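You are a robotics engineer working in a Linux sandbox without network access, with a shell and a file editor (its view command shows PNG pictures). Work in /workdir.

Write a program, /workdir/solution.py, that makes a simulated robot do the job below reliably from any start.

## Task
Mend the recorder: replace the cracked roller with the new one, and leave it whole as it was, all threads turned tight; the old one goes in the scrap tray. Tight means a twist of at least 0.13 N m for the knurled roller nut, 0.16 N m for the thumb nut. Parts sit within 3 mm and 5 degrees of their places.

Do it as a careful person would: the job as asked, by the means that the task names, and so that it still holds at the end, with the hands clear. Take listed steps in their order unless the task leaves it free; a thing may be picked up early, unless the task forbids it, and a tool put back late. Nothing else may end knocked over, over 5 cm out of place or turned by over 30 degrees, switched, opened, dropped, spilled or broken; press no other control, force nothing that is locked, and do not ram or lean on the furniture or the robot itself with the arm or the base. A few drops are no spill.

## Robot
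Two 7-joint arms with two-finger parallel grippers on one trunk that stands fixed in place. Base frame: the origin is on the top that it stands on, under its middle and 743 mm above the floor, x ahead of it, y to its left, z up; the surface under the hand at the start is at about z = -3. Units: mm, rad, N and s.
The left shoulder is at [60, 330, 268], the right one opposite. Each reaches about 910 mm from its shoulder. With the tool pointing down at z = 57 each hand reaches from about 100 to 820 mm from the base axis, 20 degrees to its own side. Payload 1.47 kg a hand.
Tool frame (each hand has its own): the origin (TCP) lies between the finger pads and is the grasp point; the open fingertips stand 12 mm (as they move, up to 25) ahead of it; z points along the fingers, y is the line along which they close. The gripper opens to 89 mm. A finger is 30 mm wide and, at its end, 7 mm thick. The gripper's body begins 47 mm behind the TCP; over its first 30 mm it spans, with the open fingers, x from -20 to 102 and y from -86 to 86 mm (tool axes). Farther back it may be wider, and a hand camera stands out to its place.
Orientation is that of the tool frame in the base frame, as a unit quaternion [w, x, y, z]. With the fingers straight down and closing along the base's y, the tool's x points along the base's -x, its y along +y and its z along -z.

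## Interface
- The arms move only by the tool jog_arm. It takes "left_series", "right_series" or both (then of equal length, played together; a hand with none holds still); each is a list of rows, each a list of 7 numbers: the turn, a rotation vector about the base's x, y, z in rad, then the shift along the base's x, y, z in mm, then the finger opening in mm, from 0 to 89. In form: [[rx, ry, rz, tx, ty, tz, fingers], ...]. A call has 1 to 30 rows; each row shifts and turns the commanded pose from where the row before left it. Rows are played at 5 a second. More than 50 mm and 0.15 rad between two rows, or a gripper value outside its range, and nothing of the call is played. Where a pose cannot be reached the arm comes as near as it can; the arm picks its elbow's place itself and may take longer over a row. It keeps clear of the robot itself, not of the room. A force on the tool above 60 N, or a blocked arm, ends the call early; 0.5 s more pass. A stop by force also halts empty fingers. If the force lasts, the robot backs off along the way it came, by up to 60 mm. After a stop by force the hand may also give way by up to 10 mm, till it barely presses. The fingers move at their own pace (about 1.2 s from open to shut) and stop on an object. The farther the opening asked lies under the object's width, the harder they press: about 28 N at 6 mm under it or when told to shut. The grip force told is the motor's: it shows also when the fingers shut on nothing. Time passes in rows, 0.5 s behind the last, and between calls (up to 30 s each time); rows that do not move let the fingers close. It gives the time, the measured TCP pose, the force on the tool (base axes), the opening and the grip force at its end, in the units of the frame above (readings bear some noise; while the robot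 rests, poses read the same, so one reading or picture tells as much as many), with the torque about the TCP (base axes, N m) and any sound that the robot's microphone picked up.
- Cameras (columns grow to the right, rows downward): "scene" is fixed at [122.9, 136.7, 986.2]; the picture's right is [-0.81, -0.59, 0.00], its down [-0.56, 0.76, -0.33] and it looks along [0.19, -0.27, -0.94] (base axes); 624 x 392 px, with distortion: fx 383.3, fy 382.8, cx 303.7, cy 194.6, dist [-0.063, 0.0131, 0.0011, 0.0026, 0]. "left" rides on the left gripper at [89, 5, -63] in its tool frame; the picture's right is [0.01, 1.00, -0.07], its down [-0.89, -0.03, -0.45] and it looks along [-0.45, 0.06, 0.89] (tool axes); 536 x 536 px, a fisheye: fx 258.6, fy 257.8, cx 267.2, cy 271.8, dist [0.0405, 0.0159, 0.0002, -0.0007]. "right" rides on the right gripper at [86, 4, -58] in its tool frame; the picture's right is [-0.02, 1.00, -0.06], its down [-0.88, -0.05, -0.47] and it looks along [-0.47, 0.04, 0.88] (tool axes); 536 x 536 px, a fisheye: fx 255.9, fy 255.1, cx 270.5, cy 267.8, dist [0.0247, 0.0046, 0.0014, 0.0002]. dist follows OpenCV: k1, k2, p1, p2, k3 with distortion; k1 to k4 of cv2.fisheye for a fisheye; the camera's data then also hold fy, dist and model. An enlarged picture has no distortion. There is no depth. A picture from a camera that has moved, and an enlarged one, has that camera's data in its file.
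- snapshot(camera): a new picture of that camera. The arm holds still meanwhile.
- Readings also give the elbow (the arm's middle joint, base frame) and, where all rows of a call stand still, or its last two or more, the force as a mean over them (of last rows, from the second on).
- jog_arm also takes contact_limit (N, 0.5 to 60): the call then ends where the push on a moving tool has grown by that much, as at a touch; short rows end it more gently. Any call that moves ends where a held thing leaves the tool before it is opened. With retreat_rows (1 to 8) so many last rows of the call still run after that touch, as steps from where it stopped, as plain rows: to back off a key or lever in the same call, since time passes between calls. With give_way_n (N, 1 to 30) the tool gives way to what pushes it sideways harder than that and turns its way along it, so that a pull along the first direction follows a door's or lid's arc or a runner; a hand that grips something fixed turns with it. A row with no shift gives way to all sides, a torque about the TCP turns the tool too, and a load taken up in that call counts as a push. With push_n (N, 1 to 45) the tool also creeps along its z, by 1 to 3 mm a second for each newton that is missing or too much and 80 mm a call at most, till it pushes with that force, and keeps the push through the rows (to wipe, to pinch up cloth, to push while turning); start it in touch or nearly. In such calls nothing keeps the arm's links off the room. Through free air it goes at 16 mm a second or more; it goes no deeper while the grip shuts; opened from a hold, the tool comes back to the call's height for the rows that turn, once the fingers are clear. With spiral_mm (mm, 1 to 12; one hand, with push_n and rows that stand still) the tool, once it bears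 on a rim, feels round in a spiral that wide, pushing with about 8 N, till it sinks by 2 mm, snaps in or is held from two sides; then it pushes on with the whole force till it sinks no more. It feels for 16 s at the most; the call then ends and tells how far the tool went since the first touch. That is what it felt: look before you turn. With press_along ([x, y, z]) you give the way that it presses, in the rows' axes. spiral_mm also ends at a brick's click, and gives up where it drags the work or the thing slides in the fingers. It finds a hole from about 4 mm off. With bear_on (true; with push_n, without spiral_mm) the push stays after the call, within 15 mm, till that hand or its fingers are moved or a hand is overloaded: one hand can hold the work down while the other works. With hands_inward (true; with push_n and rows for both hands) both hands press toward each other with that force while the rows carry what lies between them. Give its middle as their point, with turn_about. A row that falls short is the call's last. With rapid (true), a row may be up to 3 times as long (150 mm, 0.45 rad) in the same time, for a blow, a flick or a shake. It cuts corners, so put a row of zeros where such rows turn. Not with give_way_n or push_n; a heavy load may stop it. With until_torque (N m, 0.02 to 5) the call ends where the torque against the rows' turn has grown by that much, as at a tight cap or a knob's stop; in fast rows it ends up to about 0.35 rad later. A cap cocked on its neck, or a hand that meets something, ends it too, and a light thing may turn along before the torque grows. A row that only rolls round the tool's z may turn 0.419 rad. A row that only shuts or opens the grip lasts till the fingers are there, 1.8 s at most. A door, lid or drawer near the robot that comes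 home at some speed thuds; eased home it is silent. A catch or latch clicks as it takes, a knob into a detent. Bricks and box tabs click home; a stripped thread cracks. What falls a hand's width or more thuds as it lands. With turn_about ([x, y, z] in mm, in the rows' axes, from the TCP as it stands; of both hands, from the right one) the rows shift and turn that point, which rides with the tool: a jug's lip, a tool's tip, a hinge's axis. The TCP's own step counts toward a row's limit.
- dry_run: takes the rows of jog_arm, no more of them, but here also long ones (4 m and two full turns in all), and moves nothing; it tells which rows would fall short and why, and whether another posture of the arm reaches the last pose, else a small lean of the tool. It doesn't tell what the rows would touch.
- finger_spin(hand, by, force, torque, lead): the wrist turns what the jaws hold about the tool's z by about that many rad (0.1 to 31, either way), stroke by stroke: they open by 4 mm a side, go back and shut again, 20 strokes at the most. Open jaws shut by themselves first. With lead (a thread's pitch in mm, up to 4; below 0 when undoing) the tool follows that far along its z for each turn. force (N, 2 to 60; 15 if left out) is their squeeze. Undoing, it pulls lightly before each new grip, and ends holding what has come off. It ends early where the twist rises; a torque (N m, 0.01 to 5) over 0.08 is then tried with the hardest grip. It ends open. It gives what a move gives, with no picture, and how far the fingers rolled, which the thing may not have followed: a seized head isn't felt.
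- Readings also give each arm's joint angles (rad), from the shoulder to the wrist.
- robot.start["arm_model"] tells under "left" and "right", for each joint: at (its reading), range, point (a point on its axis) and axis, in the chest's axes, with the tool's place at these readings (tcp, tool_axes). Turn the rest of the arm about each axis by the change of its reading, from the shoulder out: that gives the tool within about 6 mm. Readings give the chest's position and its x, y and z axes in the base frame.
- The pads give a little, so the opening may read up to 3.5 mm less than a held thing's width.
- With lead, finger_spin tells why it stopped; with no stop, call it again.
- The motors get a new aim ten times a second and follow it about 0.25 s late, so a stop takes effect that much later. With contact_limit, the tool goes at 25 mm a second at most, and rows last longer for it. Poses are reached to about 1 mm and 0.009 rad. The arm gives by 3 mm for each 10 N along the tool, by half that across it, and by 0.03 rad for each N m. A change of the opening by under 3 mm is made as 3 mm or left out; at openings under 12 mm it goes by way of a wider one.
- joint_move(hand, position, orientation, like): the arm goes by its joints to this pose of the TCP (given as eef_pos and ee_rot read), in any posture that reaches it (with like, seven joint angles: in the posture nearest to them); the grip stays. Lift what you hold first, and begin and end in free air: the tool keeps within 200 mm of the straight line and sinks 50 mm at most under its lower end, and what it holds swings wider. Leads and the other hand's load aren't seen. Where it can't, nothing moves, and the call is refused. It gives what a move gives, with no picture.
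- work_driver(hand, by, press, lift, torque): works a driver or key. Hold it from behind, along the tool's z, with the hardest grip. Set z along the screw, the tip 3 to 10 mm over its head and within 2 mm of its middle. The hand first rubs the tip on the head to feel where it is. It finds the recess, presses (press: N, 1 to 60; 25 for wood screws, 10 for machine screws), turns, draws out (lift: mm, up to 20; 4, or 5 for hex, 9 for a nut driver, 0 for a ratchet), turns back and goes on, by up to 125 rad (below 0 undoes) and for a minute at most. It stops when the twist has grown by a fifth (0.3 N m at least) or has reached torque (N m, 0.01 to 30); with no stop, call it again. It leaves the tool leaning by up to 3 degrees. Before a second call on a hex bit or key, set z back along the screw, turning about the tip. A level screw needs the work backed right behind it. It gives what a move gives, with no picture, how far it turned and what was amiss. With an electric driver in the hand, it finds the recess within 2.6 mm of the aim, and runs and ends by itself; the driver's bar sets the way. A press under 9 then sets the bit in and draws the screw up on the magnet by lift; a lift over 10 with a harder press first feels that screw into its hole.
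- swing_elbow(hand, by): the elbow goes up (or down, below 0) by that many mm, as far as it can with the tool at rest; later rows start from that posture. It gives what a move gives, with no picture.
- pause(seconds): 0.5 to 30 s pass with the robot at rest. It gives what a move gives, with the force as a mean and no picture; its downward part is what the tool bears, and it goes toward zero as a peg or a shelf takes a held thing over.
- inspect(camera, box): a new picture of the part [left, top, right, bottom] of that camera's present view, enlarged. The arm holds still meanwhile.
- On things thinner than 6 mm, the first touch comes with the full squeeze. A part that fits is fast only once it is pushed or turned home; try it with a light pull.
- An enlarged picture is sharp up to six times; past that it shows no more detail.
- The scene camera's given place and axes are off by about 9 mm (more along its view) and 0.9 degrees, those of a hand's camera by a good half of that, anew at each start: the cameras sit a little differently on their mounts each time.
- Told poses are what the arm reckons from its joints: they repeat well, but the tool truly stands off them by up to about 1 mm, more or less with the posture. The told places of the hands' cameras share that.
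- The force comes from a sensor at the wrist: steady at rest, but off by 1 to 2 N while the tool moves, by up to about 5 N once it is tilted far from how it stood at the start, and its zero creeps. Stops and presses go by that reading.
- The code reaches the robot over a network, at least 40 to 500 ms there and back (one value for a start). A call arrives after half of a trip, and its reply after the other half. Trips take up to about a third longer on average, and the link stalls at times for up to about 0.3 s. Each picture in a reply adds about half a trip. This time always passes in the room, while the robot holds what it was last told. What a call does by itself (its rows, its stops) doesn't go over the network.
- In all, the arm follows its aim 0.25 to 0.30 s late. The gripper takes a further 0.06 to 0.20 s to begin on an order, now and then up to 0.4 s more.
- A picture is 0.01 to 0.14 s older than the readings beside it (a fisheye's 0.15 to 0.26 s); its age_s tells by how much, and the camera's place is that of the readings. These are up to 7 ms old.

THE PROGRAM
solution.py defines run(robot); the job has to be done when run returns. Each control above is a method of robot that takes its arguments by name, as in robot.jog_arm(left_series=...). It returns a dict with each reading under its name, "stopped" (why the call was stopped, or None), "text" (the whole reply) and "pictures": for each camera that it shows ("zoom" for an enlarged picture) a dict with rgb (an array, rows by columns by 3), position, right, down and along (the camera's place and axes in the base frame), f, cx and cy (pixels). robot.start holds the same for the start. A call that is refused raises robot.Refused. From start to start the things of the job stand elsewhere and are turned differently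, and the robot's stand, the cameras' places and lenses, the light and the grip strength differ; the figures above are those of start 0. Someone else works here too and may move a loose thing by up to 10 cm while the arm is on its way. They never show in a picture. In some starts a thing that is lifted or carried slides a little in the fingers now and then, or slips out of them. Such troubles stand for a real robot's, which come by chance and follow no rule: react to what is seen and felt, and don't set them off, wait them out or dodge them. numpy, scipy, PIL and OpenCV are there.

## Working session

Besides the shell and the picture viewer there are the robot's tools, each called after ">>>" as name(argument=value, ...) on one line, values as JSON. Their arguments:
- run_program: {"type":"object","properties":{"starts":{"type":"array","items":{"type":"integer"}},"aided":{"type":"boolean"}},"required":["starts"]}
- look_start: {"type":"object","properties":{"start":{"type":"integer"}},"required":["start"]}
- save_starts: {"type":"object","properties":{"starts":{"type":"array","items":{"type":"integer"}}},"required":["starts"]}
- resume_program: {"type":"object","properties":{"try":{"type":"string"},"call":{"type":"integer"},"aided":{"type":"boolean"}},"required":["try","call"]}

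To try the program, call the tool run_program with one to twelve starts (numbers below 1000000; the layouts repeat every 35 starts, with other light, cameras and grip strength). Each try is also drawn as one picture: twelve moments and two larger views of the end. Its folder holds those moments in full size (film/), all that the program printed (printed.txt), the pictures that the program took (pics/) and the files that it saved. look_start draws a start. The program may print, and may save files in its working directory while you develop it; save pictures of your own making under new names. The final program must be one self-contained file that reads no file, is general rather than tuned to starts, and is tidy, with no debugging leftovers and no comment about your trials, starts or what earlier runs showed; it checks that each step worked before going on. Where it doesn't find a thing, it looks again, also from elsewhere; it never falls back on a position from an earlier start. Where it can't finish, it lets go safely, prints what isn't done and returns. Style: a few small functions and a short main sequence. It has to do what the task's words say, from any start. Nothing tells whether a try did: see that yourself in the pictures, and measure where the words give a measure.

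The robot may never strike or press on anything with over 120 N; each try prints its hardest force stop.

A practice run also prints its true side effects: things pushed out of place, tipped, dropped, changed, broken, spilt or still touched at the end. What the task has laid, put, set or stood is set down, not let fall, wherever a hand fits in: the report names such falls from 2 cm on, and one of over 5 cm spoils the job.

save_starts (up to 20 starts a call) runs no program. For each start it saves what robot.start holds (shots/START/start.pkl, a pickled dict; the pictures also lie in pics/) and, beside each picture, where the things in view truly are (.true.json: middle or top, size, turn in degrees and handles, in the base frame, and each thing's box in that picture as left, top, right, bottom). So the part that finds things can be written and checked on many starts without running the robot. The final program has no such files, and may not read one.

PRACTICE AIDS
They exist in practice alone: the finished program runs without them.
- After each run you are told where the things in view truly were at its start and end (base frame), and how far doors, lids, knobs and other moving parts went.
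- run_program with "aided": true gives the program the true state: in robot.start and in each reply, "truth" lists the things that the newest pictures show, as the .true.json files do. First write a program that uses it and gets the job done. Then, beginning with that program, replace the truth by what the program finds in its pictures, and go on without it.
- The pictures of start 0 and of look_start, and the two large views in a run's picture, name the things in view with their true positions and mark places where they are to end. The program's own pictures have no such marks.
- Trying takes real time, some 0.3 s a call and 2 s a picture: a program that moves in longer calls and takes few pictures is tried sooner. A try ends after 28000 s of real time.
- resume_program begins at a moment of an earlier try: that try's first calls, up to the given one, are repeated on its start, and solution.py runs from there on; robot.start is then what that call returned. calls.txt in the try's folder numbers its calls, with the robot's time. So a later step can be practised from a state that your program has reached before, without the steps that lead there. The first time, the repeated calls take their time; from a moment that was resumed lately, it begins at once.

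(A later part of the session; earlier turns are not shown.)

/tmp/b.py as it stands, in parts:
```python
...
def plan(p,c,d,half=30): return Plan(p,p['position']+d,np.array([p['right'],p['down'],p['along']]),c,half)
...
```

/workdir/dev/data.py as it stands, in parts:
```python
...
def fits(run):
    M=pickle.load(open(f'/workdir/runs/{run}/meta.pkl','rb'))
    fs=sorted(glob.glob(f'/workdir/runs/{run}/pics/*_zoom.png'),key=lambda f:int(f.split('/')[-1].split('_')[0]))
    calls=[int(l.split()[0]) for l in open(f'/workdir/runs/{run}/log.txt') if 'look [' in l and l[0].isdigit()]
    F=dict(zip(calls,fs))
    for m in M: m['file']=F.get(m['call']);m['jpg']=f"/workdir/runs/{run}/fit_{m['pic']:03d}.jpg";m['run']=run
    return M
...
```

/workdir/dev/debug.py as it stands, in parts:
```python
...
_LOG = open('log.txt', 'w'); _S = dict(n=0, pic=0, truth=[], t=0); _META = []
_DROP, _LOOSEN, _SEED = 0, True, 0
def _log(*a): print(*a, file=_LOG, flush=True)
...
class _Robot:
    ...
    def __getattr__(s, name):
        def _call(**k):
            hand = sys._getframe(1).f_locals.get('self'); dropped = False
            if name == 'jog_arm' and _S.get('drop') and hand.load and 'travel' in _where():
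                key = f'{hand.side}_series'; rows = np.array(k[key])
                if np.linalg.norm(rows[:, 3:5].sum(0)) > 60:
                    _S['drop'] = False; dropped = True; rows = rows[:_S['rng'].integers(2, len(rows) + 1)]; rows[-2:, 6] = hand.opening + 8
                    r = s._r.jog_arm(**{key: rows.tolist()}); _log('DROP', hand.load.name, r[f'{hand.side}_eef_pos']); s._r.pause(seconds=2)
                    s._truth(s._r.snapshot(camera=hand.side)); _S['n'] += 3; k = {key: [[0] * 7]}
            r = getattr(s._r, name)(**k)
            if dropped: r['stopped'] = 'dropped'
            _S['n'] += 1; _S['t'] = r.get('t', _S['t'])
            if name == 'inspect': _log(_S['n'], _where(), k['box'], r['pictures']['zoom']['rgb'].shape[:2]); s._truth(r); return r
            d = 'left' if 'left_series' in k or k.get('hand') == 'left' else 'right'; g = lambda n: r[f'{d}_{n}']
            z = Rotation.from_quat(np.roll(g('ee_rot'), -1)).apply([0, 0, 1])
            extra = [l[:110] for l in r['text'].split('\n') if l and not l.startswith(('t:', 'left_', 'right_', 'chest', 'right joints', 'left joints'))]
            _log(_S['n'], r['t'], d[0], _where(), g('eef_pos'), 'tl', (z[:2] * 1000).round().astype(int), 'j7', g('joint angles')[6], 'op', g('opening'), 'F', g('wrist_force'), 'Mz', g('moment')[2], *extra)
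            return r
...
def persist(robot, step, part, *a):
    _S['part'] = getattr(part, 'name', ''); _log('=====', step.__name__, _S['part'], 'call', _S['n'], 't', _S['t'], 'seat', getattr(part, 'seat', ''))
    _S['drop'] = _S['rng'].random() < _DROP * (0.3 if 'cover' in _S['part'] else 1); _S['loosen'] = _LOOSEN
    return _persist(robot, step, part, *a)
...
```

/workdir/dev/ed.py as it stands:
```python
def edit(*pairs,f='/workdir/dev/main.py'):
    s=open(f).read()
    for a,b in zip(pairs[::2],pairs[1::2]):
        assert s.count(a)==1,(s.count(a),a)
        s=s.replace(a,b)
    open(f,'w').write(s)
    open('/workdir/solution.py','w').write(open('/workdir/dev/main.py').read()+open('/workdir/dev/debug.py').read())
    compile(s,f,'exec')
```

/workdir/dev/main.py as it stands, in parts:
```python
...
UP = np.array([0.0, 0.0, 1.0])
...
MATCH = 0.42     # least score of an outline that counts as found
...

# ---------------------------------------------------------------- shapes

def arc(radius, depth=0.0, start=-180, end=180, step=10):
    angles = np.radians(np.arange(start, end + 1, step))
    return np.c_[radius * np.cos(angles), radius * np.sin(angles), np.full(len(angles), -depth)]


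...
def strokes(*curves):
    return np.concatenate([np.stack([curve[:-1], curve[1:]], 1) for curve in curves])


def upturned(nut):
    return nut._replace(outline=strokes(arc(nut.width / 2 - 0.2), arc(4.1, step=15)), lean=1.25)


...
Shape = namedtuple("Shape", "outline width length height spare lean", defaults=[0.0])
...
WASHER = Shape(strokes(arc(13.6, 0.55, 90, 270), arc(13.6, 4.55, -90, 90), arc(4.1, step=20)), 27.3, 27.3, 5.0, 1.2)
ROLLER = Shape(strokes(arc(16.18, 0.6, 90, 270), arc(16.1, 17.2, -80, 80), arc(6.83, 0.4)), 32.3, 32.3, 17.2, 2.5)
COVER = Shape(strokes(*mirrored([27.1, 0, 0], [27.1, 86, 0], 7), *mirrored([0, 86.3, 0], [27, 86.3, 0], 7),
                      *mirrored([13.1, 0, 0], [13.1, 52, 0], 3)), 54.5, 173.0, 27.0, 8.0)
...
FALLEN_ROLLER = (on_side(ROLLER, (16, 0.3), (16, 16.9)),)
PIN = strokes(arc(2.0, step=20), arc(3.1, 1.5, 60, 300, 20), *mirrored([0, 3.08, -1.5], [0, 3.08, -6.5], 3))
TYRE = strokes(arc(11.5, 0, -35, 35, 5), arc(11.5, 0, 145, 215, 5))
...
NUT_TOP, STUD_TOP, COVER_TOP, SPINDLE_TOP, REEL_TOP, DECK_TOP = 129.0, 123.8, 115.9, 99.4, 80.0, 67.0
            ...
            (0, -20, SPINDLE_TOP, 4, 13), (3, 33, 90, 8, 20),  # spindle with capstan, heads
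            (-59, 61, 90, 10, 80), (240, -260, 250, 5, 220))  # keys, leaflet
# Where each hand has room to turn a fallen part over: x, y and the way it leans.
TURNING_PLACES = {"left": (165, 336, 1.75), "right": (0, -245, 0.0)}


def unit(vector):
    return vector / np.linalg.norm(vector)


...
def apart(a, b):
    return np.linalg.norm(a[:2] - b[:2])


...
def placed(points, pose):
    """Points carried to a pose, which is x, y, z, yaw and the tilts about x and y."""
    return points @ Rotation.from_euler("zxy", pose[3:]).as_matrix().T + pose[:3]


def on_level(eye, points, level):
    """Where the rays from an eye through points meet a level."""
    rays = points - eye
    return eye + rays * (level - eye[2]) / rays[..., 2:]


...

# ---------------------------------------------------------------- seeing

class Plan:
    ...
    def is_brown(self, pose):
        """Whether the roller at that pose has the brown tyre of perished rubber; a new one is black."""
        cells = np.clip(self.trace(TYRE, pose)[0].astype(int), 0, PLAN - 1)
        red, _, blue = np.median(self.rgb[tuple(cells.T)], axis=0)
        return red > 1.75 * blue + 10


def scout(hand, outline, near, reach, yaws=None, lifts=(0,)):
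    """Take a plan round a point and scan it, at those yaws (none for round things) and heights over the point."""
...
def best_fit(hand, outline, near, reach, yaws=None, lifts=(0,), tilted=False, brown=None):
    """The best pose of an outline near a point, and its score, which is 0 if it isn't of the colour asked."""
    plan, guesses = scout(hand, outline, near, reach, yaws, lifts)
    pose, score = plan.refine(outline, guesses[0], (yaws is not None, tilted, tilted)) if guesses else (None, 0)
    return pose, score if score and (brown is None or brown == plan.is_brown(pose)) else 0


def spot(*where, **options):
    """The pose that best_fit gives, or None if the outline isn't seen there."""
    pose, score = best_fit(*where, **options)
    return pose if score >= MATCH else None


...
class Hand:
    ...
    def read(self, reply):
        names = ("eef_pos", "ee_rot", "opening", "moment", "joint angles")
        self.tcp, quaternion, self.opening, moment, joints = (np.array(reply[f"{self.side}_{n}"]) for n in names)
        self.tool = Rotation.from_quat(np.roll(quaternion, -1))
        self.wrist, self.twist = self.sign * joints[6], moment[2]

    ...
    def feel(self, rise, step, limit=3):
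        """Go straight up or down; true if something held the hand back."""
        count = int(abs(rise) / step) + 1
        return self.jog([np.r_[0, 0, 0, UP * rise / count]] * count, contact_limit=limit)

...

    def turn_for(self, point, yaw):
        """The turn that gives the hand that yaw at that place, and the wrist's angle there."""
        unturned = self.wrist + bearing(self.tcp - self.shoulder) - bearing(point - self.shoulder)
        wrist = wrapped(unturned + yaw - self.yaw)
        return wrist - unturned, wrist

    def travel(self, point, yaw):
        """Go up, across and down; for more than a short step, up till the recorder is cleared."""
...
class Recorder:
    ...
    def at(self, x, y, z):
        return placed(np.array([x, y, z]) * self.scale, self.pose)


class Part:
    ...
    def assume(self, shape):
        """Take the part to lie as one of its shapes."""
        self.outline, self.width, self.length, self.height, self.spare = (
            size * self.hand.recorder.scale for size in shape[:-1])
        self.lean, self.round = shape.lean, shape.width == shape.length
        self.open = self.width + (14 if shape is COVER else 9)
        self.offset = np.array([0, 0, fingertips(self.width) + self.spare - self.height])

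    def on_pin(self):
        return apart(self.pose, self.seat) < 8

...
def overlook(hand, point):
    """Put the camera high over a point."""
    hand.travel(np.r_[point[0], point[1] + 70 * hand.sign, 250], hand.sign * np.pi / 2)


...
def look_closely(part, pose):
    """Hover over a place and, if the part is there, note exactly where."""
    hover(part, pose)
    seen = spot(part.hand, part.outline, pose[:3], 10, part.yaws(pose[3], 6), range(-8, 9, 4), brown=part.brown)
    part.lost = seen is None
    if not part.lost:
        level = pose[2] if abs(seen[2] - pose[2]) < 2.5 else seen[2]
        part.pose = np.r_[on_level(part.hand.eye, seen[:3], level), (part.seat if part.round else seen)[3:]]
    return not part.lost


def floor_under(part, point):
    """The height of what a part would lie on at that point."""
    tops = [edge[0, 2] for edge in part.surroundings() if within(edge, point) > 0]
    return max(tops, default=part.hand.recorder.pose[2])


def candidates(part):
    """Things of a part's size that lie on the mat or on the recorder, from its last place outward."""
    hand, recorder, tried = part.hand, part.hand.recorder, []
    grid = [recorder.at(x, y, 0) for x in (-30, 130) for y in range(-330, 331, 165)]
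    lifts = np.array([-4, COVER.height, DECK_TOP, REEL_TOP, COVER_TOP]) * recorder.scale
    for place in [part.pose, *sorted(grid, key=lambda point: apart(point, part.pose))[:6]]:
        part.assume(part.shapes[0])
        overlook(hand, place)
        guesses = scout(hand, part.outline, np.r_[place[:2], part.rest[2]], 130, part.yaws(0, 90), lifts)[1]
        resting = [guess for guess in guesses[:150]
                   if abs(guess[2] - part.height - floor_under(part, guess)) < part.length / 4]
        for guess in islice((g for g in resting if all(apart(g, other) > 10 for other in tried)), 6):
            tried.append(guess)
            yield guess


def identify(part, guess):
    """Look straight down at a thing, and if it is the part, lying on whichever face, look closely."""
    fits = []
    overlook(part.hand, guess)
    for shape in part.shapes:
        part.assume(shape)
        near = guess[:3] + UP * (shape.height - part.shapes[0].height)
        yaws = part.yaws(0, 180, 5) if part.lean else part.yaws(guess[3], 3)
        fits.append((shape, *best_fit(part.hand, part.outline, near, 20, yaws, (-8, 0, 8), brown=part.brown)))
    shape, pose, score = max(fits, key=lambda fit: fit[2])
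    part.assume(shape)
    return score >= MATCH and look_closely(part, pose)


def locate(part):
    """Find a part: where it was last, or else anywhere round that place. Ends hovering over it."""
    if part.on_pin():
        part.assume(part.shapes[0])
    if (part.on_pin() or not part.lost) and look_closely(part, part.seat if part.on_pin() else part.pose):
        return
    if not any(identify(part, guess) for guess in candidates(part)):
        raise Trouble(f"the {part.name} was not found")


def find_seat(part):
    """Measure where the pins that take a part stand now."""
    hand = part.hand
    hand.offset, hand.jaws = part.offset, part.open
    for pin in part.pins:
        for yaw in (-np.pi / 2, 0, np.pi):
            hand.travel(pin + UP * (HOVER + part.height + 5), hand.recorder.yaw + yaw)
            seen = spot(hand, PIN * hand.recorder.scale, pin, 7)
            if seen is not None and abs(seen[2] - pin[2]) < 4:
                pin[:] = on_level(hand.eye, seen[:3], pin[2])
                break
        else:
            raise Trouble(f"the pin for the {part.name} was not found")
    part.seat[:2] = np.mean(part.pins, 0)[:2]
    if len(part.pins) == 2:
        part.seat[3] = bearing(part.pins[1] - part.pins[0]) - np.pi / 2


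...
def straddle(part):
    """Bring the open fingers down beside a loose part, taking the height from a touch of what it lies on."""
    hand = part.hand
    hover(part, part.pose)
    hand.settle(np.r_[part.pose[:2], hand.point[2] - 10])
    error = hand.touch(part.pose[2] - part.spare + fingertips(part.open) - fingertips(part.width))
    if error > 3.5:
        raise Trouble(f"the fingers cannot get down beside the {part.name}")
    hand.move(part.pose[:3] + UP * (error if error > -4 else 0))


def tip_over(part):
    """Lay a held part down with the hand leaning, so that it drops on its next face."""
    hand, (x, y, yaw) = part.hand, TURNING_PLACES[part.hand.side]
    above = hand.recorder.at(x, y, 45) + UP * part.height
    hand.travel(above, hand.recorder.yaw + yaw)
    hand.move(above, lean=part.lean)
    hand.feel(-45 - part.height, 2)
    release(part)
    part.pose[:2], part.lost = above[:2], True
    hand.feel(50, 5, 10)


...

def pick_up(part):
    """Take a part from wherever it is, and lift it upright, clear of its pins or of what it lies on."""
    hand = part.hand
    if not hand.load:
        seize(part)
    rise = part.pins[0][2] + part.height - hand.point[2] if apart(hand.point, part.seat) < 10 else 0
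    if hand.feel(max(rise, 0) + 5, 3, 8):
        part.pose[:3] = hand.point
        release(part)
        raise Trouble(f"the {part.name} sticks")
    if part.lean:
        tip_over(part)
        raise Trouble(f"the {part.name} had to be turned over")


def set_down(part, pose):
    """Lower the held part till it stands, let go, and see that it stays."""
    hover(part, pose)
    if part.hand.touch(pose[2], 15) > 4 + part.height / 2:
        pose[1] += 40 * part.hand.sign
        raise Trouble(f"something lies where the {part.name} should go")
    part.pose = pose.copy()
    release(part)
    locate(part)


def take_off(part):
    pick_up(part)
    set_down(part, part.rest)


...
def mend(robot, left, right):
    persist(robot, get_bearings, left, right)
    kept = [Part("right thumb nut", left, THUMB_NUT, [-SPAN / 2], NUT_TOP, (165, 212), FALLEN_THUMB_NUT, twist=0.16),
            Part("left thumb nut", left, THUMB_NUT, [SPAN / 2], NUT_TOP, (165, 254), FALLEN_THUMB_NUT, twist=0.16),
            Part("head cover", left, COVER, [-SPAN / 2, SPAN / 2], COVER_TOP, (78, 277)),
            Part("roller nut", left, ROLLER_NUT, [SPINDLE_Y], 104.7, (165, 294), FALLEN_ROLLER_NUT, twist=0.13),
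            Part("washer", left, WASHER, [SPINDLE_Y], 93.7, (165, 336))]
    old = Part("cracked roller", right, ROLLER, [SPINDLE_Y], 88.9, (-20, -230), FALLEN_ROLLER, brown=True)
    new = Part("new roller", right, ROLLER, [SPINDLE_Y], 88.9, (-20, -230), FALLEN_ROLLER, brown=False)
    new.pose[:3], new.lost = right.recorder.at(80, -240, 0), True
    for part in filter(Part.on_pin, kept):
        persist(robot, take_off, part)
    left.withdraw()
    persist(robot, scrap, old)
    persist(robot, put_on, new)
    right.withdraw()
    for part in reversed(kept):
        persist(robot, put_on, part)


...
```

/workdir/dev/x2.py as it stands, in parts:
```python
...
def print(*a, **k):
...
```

View /workdir/dev/m.png

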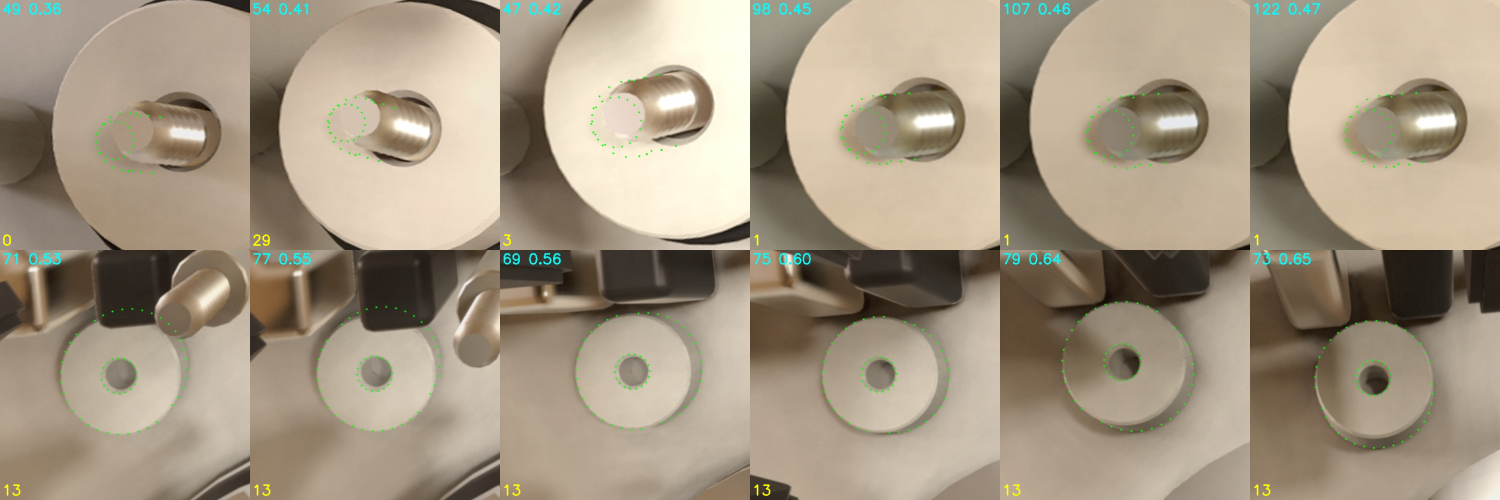

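```bash
cd /workdir && grep -E "TROUBLE|=====" runs/019_start1/log.txt | tail -22 | cut -c1-120; cd dev; cat > c8.py <<'E'
from data import *
from main import on_level
np.set_printoptions(precision=2,suppress=True,linewidth=200)
for d in sorted(glob.glob('/workdir/runs/0[12]*/meta.pkl')):
    run=d.split('/')[-2]
    if not 18<=int(run[:3])<=21: continue
    F=[m for m in fits(run) if 'find_seat' in m['where']]
    w=[m for m in F if m['part']=='washer'];n=[m for m in F if m['part']=='roller nut']
    if n:
        P=lambda m:on_level(m['eye'],m['pose'][:3],m['centre'][2])[:2]
        print(run,'w-model',P(w[0])-w[0]['centre'][:2],*[f"| {m['score']:.2f} {P(m)-P(w[-1])}" for m in n[:3]])
E
python3 c8.py
```

```text
===== get_bearings  call 0 t 0 seat 
===== take_off right thumb nut call 49 t 70.5 seat [257.95  48.33 141.04   0.05   0.     0.  ]
===== take_off left thumb nut call 102 t 183.9 seat [250.99 202.04 141.04   0.05   0.     0.  ]
===== take_off head cover call 157 t 303.9 seat [254.47 125.19 127.14   0.05   0.     0.  ]
===== take_off roller nut call 174 t 335.2 seat [255.92  93.28 115.26   0.05   0.     0.  ]
===== take_off washer call 219 t 426.8 seat [255.92  93.28 103.58   0.05   0.     0.  ]
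TROUBLE the washer slipped out of the fingers
TROUBLE the fingers cannot get down beside the washer
TROUBLE the fingers cannot get down beside the washer
===== scrap cracked roller call 273 t 514.6 seat [256.2   93.14  97.81   0.04   0.     0.  ]
TROUBLE the cracked roller slipped out of the fingers
===== put_on new roller call 318 t 587.9 seat [256.2   93.14  97.81   0.04   0.     0.  ]
===== put_on washer call 355 t 651.9 seat [255.92  93.28 103.58   0.05   0.     0.  ]
===== put_on roller nut call 384 t 695.5 seat [255.92  93.28 115.26   0.05   0.     0.  ]
TROUBLE the roller nut slipped out of the fingers
TROUBLE the fingers cannot get down beside the roller nut
TROUBLE the fingers cannot get down beside the roller nut
TROUBLE the fingers cannot get down beside the roller nut
TROUBLE the fingers cannot get down beside the roller nut
TROUBLE the fingers cannot get down beside the roller nut
TROUBLE the fingers cannot get down beside the roller nut
TROUBLE the fingers cannot get down beside the roller nut
018_start0 w-model [0.2  1.42] | 0.36 [ 1.27 -2.41] | 0.77 [-1.12 -0.86] | 0.55 [0.01 0.35]
018_start15 w-model [-0.38  1.15] | 0.40 [ 1.   -1.78] | 0.69 [-1.56  0.16]
018_start17 w-model [0.18 1.52] | 0.41 [ 0.83 -2.03] | 0.72 [-1.1  -1.34]
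018_start2 w-model [-0.39  0.76] | 0.76 [ 0.31 -0.46] | 0.77 [-0.11 -0.35]
018_start22 w-model [0.1  1.14] | 0.75 [ 0.09 -0.95]
018_start3 w-model [-0.39  0.37] | 0.42 [ 0.1  -1.24] | 0.83 [-1.05 -1.7 ]
018_start32 w-model [-0.05  0.76] | 0.74 [0.08 0.  ]
018_start8 w-model [-0.18  1.76] | 0.70 [-0.17 -0.42]
019_start1 w-model [-0.52 -1.15] | 0.70 [-0.25  0.41] | 0.45 [ 0.34 -0.79] | 0.78 [0.76 0.39]
020_start18 w-model [-0.28 -0.93] | 0.71 [ 0.11 -0.22]
020_start19 w-model [ 0.02 -0.7 ] | 0.72 [-0.04 -0.18]
020_start20 w-model [0.75 0.14] | 0.64 [-0.22  0.25]
020_start21 w-model [ 0.98 -0.7 ] | 0.75 [-0.09  0.53]
020_start24 w-model [-0.65 -1.15] | 0.68 [ 0.06 -0.05]
020_start25 w-model [-0.   -1.34] | 0.67 [-0.27 -0.  ]
020_start27 w-model [-0.11 -1.85] | 0.80 [-0.06 -0.12]
020_start28 w-model [-0.65  0.23] | 0.61 [ 0.15 -0.37] | 0.70 [ 1.01 -0.12]
020_start29 w-model [-1.11 -1.09] | 0.41 [ 0.87 -1.72] | 0.75 [ 1.39 -0.42]
020_start30 w-model [-0.57 -1.32] | 0.72 [ 0.03 -0.06]
020_start31 w-model [ 0.72 -1.46] | 0.67 [ 0.16 -0.01]
```

```bash
cd /workdir/dev && cp main.py main_v4.py && cat > e30.py <<'E'
from ed import edit
edit('arc(4.1, step=15)), lean=1.25)\n', '''arc(4.1, step=15)), lean=1.4)


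def propped(shape, slope):
    """A long shape that slopes down toward y."""
    return shape._replace(outline=placed(shape.outline, np.r_[0, 0, 0, 0, -slope, 0]), lean=slope)
''',
'''ROLLER = Shape(strokes(arc(16.18, 0.6, 90, 270), arc(16.1, 17.2, -80, 80), arc(6.83, 0.4)), 32.3, 32.3, 17.2, 2.5)''',
'''ROLLER = Shape(strokes(arc(16.18, 0.6, 90, 270, 5), arc(16.1, 17.2, -80, 80), arc(6.83, 0.4, -140, 140)),
               32.3, 32.3, 17.2, 2.5)''',
'(240, -260, 250, 5, 220)', '(310, -260, 250, 75, 220)',
'''# Where each hand has room to turn a fallen part over: x, y and the way it leans.
TURNING_PLACES = {"left": (165, 336, 1.75), "right": (0, -245, 0.0)}''',
'''# Where there is room to turn a fallen part over: x, y and the way the hand leans.
TURNING_PLACES = {"nut": (165, 336, 1.75), "roller": (25, -225, 0.0), "cover": (78, 277, -np.pi / 2)}''',
'''def spot(*where, **options):''','''def spot(*where, least=MATCH, **options):''',
'''return pose if score >= MATCH else None''','''return pose if score >= least else None''',
'''PIN * hand.recorder.scale, pin, 7)''','''PIN * hand.recorder.scale, pin, 7, least=MATCH + 0.1)''',
'''    def turn_for(self''','''    def reaches(self, point):
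        return 200 < apart(point, self.shoulder) < 650

    def turn_for(self''',
'''        self.lean, self.round = shape.lean, shape.width == shape.length
        self.open = self.width + (14 if shape is COVER else 9)''',
'''        self.lean, self.round, self.long = shape.lean, shape.width == shape.length, shape.length == COVER.length
        self.open = self.width + (14 if self.long else 9)''',
'''part.yaws(pose[3], 6), range(-8, 9, 4), brown=part.brown)''',
'''part.yaws(pose[3], 6), range(-8, 9, 4),
                part.long and part.lost, part.brown)''',
'''def candidates(part):
    """Things of a part's size that lie on the mat or on the recorder, from its last place outward."""
    hand, recorder, tried = part.hand, part.hand.recorder, []
    grid = [recorder.at(x, y, 0) for x in (-30, 130) for y in range(-330, 331, 165)]
    lifts = np.array([-4, COVER.height, DECK_TOP, REEL_TOP, COVER_TOP]) * recorder.scale
    for place in [part.pose, *sorted(grid, key=lambda point: apart(point, part.pose))[:6]]:
        part.assume(part.shapes[0])
        overlook(hand, place)
        guesses = scout(hand, part.outline, np.r_[place[:2], part.rest[2]], 130, part.yaws(0, 90), lifts)[1]
        resting = [guess for guess in guesses[:150]
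                   if abs(guess[2] - part.height - floor_under(part, guess)) < part.length / 4]
        for guess in islice((g for g in resting if all(apart(g, other) > 10 for other in tried)), 6):
            tried.append(guess)
            yield guess
''','''def likely_feet(part, shape, place):
    """The feet of things that look like that shape and lie on the mat or on the recorder round a place, best first."""
    hand, recorder = part.hand, part.hand.recorder
    part.assume(shape)
    yaws = part.yaws(0, 75) if part.long else part.yaws(0, 180, 15)
    floors = (36, 46, 56, DECK_TOP) if part.long and part.lean else (-4, COVER.height, DECK_TOP, REEL_TOP, COVER_TOP)
    near = np.r_[place[:2], recorder.pose[2] + part.height]
    tops = scout(hand, part.outline, near, 130, yaws, np.multiply(floors, recorder.scale))[1]
    feet = [np.r_[top[:3] - UP * part.height, top[3:]] for top in tops[:150] if hand.reaches(top)]
    return [foot for foot in feet if abs(foot[2] - floor_under(part, foot)) < part.length / 3]


def candidates(part):
    """The feet of things that may be the part, from its last place outward."""
    hand, tried = part.hand, []
    grid = [hand.recorder.at(x, y, 0) for x in (0, 130) for y in range(-330, 331, 165)]
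    for place in filter(hand.reaches, [part.pose, *sorted(grid, key=lambda point: apart(point, part.pose))[:6]]):
        overlook(hand, place)
        ranked = [item for shape in part.shapes for item in enumerate(likely_feet(part, shape, place))]
        feet = (foot for rank, foot in sorted(ranked, key=lambda item: item[0]))
        for foot in islice((f for f in feet if all(np.linalg.norm(f - other) > 10 for other in tried)), 7):
            tried.append(foot)
            yield foot
''',
'''def identify(part, guess):''','''def identify(part, foot):''',
'''    overlook(part.hand, guess)
    for shape in part.shapes:
        part.assume(shape)
        near = guess[:3] + UP * (shape.height - part.shapes[0].height)
        yaws = part.yaws(0, 180, 5) if part.lean else part.yaws(guess[3], 3)
        fits.append((shape, *best_fit(part.hand, part.outline, near, 20, yaws, (-8, 0, 8), brown=part.brown)))
''','''    overlook(part.hand, foot)
    for shape in part.shapes:
        part.assume(shape)
        yaws, lifts = (part.yaws(foot[3], 6), range(-24, 25, 8)) if part.long else (part.yaws(0, 180, 5), (-8, 0, 8))
        top = foot[:3] + UP * part.height
        fits.append((shape, *best_fit(part.hand, part.outline, top, 20, yaws, lifts, part.long, part.brown)))
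''',
'identify(part, guess) for guess in candidates(part)','identify(part, foot) for foot in candidates(part)',
'    if error > 3.5:\n','    if error > max(3.5, part.spare):\n',
'''TURNING_PLACES[part.hand.side]
    above = hand.recorder.at(x, y, 45) + UP * part.height
''','''TURNING_PLACES[part.name.split()[-1]]
    height = 50 + max(part.height, part.length / 2)
    above = hand.recorder.at(x, y, 0) + UP * height
''',
'hand.feel(-45 - part.height, 2)','hand.feel(-height, 2)',
'''def take_off(part):
    pick_up(part)
''','''def skirt_posts(cover):
    """Carry the cover behind its posts rather than across them."""
    cover.hand.travel(cover.hand.recorder.at(68, 0, NUT_TOP + 42), cover.hand.yaw)


def take_off(part):
    pick_up(part)
    if part.long and part.on_pin():
        skirt_posts(part)
''',
'''    pick_up(part)
    entry =''','''    pick_up(part)
    if part.long:
        skirt_posts(part)
    entry =''',
'(-20, -230), FALLEN_ROLLER, brown=True','(20, -215), FALLEN_ROLLER, brown=True',
'(-20, -230), FALLEN_ROLLER, brown=False','(45, -215), FALLEN_ROLLER, brown=False')
E
python3 e30.py && python3 fake.py 2>&1 | tail -5; awk 'length>120' main.py
```

```text
    find_seat(part)
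    ~~~~~~~~~^^^^^^
  File "/workdir/dev/main.py", line 583, in find_seat
    seen = spot(hand, PIN * hand.recorder.scale, pin, 7, least=MATCH + 0.1)
TypeError: spot() got an unexpected keyword argument 'least'
```

```bash
cd /workdir/dev && cat > e31.py <<'E'
from ed import edit
edit('COVER_TOP, (78, 277)),','COVER_TOP, (78, 277), FALLEN_COVER),',
'PIN = strokes','FALLEN_COVER = (propped(COVER, 0.58),)\nPIN = strokes',
'''and its score, which is 0 if it isn't of the colour asked."""''','''and its score: 0 if it is much tilted or of the wrong colour."""''',
'''    return pose, score if score and (brown is None or brown == plan.is_brown(pose)) else 0''',
'''    plausible = score and np.hypot(*pose[4:]) < 0.3 and brown in (None, plan.is_brown(pose))
    return pose, score if plausible else 0''',
'> 4 + part.height / 2:','> 4 + max(part.height / 2, part.length / 6):')
edit('sum(0)) > 60','sum(0)) > 90',"_DROP * (0.3 if 'cover' in _S['part'] else 1)","(_COVER if 'cover' in _S['part'] else _DROP)",
'_DROP, _LOOSEN, _SEED = 0, True, 0','_DROP, _COVER, _LOOSEN, _SEED = 0.1, 1, False, 5',f='/workdir/dev/debug.py')
E
python3 e31.py; cat fake.py
```

```text
"""Kinematic stand-in that checks the code paths and the rows' limits (no pictures)."""
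import sys,pickle,numpy as np;sys.path.insert(0,'/workdir/dev')
import main
from scipy.spatial.transform import Rotation as R
class Robot:
    class Refused(Exception):pass
    def __init__(s):
        s.start=pickle.load(open('/workdir/shots/0/start.pkl','rb'));s.r=dict(s.start);s.n=0;s.w=20
    def jog_arm(s,**k):
        d='left' if 'left_series' in k else 'right';rows=np.array(k[d+'_series']);r=s.r=dict(s.r);s.n+=1
        assert 1<=len(rows)<=30
        for row in rows:
            a,b=np.linalg.norm(row[:3]),np.linalg.norm(row[3:6]);assert (a<=.15 and b<=50) or (a<=.419 and b<=2.2),row
            r[d+'_eef_pos']=np.array(r[d+'_eef_pos'])+row[3:6];r[d+'_ee_rot']=np.roll((R.from_rotvec(row[:3])*R.from_quat(np.roll(r[d+'_ee_rot'],-1))).as_quat(),1)
            j=list(r[d+'_joint angles']);j[6]+=row[2]*(1 if d=='left' else -1);r[d+'_joint angles']=j
        f=sys._getframe(1);names=[];part=None
        while f: names.append(f.f_code.co_name);part=part or f.f_locals.get('part');f=f.f_back
        r[d+'_opening']=rows[-1,6] or (part.width if part else 0);r['stopped']=None;r['text']=''
        r[d+'_moment']=[0,0,.3 if 'tighten' in names and 'stroke' in names else 0]
        if 'touch' in names and k.get('contact_limit')==3: r[d+'_eef_pos'][2]+={'start_thread':6,'calibrate':25,'set_down':15}.get(names[names.index('touch')+1],6);r['stopped']='x'
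        if names[1:4].count('start_thread') and 'feel' in names or 'until_torque' in k: r['stopped']='x'
        return r
    def inspect(s,camera,box):
        r=s.r;t=R.from_quat(np.roll(r[camera+'_ee_rot'],-1));assert 0<=min(box) and max(box)<=536
        return dict(pictures=dict(zoom=dict(rgb=np.random.randint(0,255,(536,536,3),np.uint8),f=500,cx=268,cy=268,position=r[camera+'_eef_pos']+t.apply([89,0,-60]),right=t.apply([0,1,0]),down=t.apply([-.89,0,-.45]),along=t.apply([-.45,0,.89]))))
sp=main.spot
def spot(hand,outline,near,reach,yaws=None,lifts=(0,),tilted=False,brown=None):
    pl,g=main.scout(hand,outline,near,reach,None if yaws is None else yaws[:2],lifts[:2]);p=np.r_[near,0 if yaws is None else np.mean(yaws),0,0]
    pl.refine(outline,p,(yaws is not None,tilted,tilted));pl.is_brown(p);return p
main.spot=spot
se=main.candidates
main.candidates=lambda part:(next(se(part),0),[part.pose])[1]
N=[0]
def bf(hand,outline,near,reach,yaws=None,lifts=(0,),brown=None):
    N[0]+=1;return spot(hand,outline,near,reach,yaws,lifts),.9 if N[0]==2 else .5
main.best_fit=bf
def ft(hand):
    m=hand.recorder.at(160,-300,22);main.overlook(hand,m);hand.tray=main.rim(np.r_[m,0,0,0],50,35);return m-[0,0,18]
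main.find_tray=ft
r=Robot();main.run(r);print(r.n)
```

```bash
cd /workdir/dev && sed -i 's/tilted=False,brown=None):/tilted=False,brown=None,least=0):/; s/lifts=(0,),brown=None):/lifts=(0,),tilted=False,brown=None):/' fake.py && python3 -c "
from ed import edit
edit('    if hand.load or part.on_pin():\n','    if hand.load or part.on_pin() or (part.long and part.lost):\n')" && python3 fake.py 2>&1 | tail -5; awk 'length>120' main.py; tail -3 ../solution.py | cut -c1-80
```

```text
                    ~~~~~~~^^^^^^^^^^^^^
  File "/workdir/dev/main.py", line 52, in propped
    return shape._replace(outline=placed(shape.outline, np.r_[0, 0, 0, 0, -slope, 0]), lean=slope)
                                  ^^^^^^
NameError: name 'placed' is not defined
    try: _run(_Robot(robot))
    except BaseException: _log(traceback.format_exc()); raise
    finally: pickle.dump(_META, open('meta.pkl', 'wb')); print('calls', _S['n'],
```

```bash
cd /workdir/dev && python3 - <<'E'
s=open('main.py').read()
a=s.index('# ---------------------------------------------------------------- shapes')
b=s.index('def unit(vector)')
c=s.index('# ---------------------------------------------------------------- seeing')
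s=s[:a]+'# ---------------------------------------------------------------- geometry\n\n'+s[b:c]+s[a:b]+s[c:]
open('main.py','w').write(s)
from ed import edit
edit()
E
python3 fake.py 2>&1 | tail -5; awk 'length>120' main.py; wc -l main.py
```

```text
The roller nut is tight at 0.30 N m.
The left thumb nut is tight at 0.30 N m.
The right thumb nut is tight at 0.30 N m.
The recorder is mended.
366
891 main.py
```

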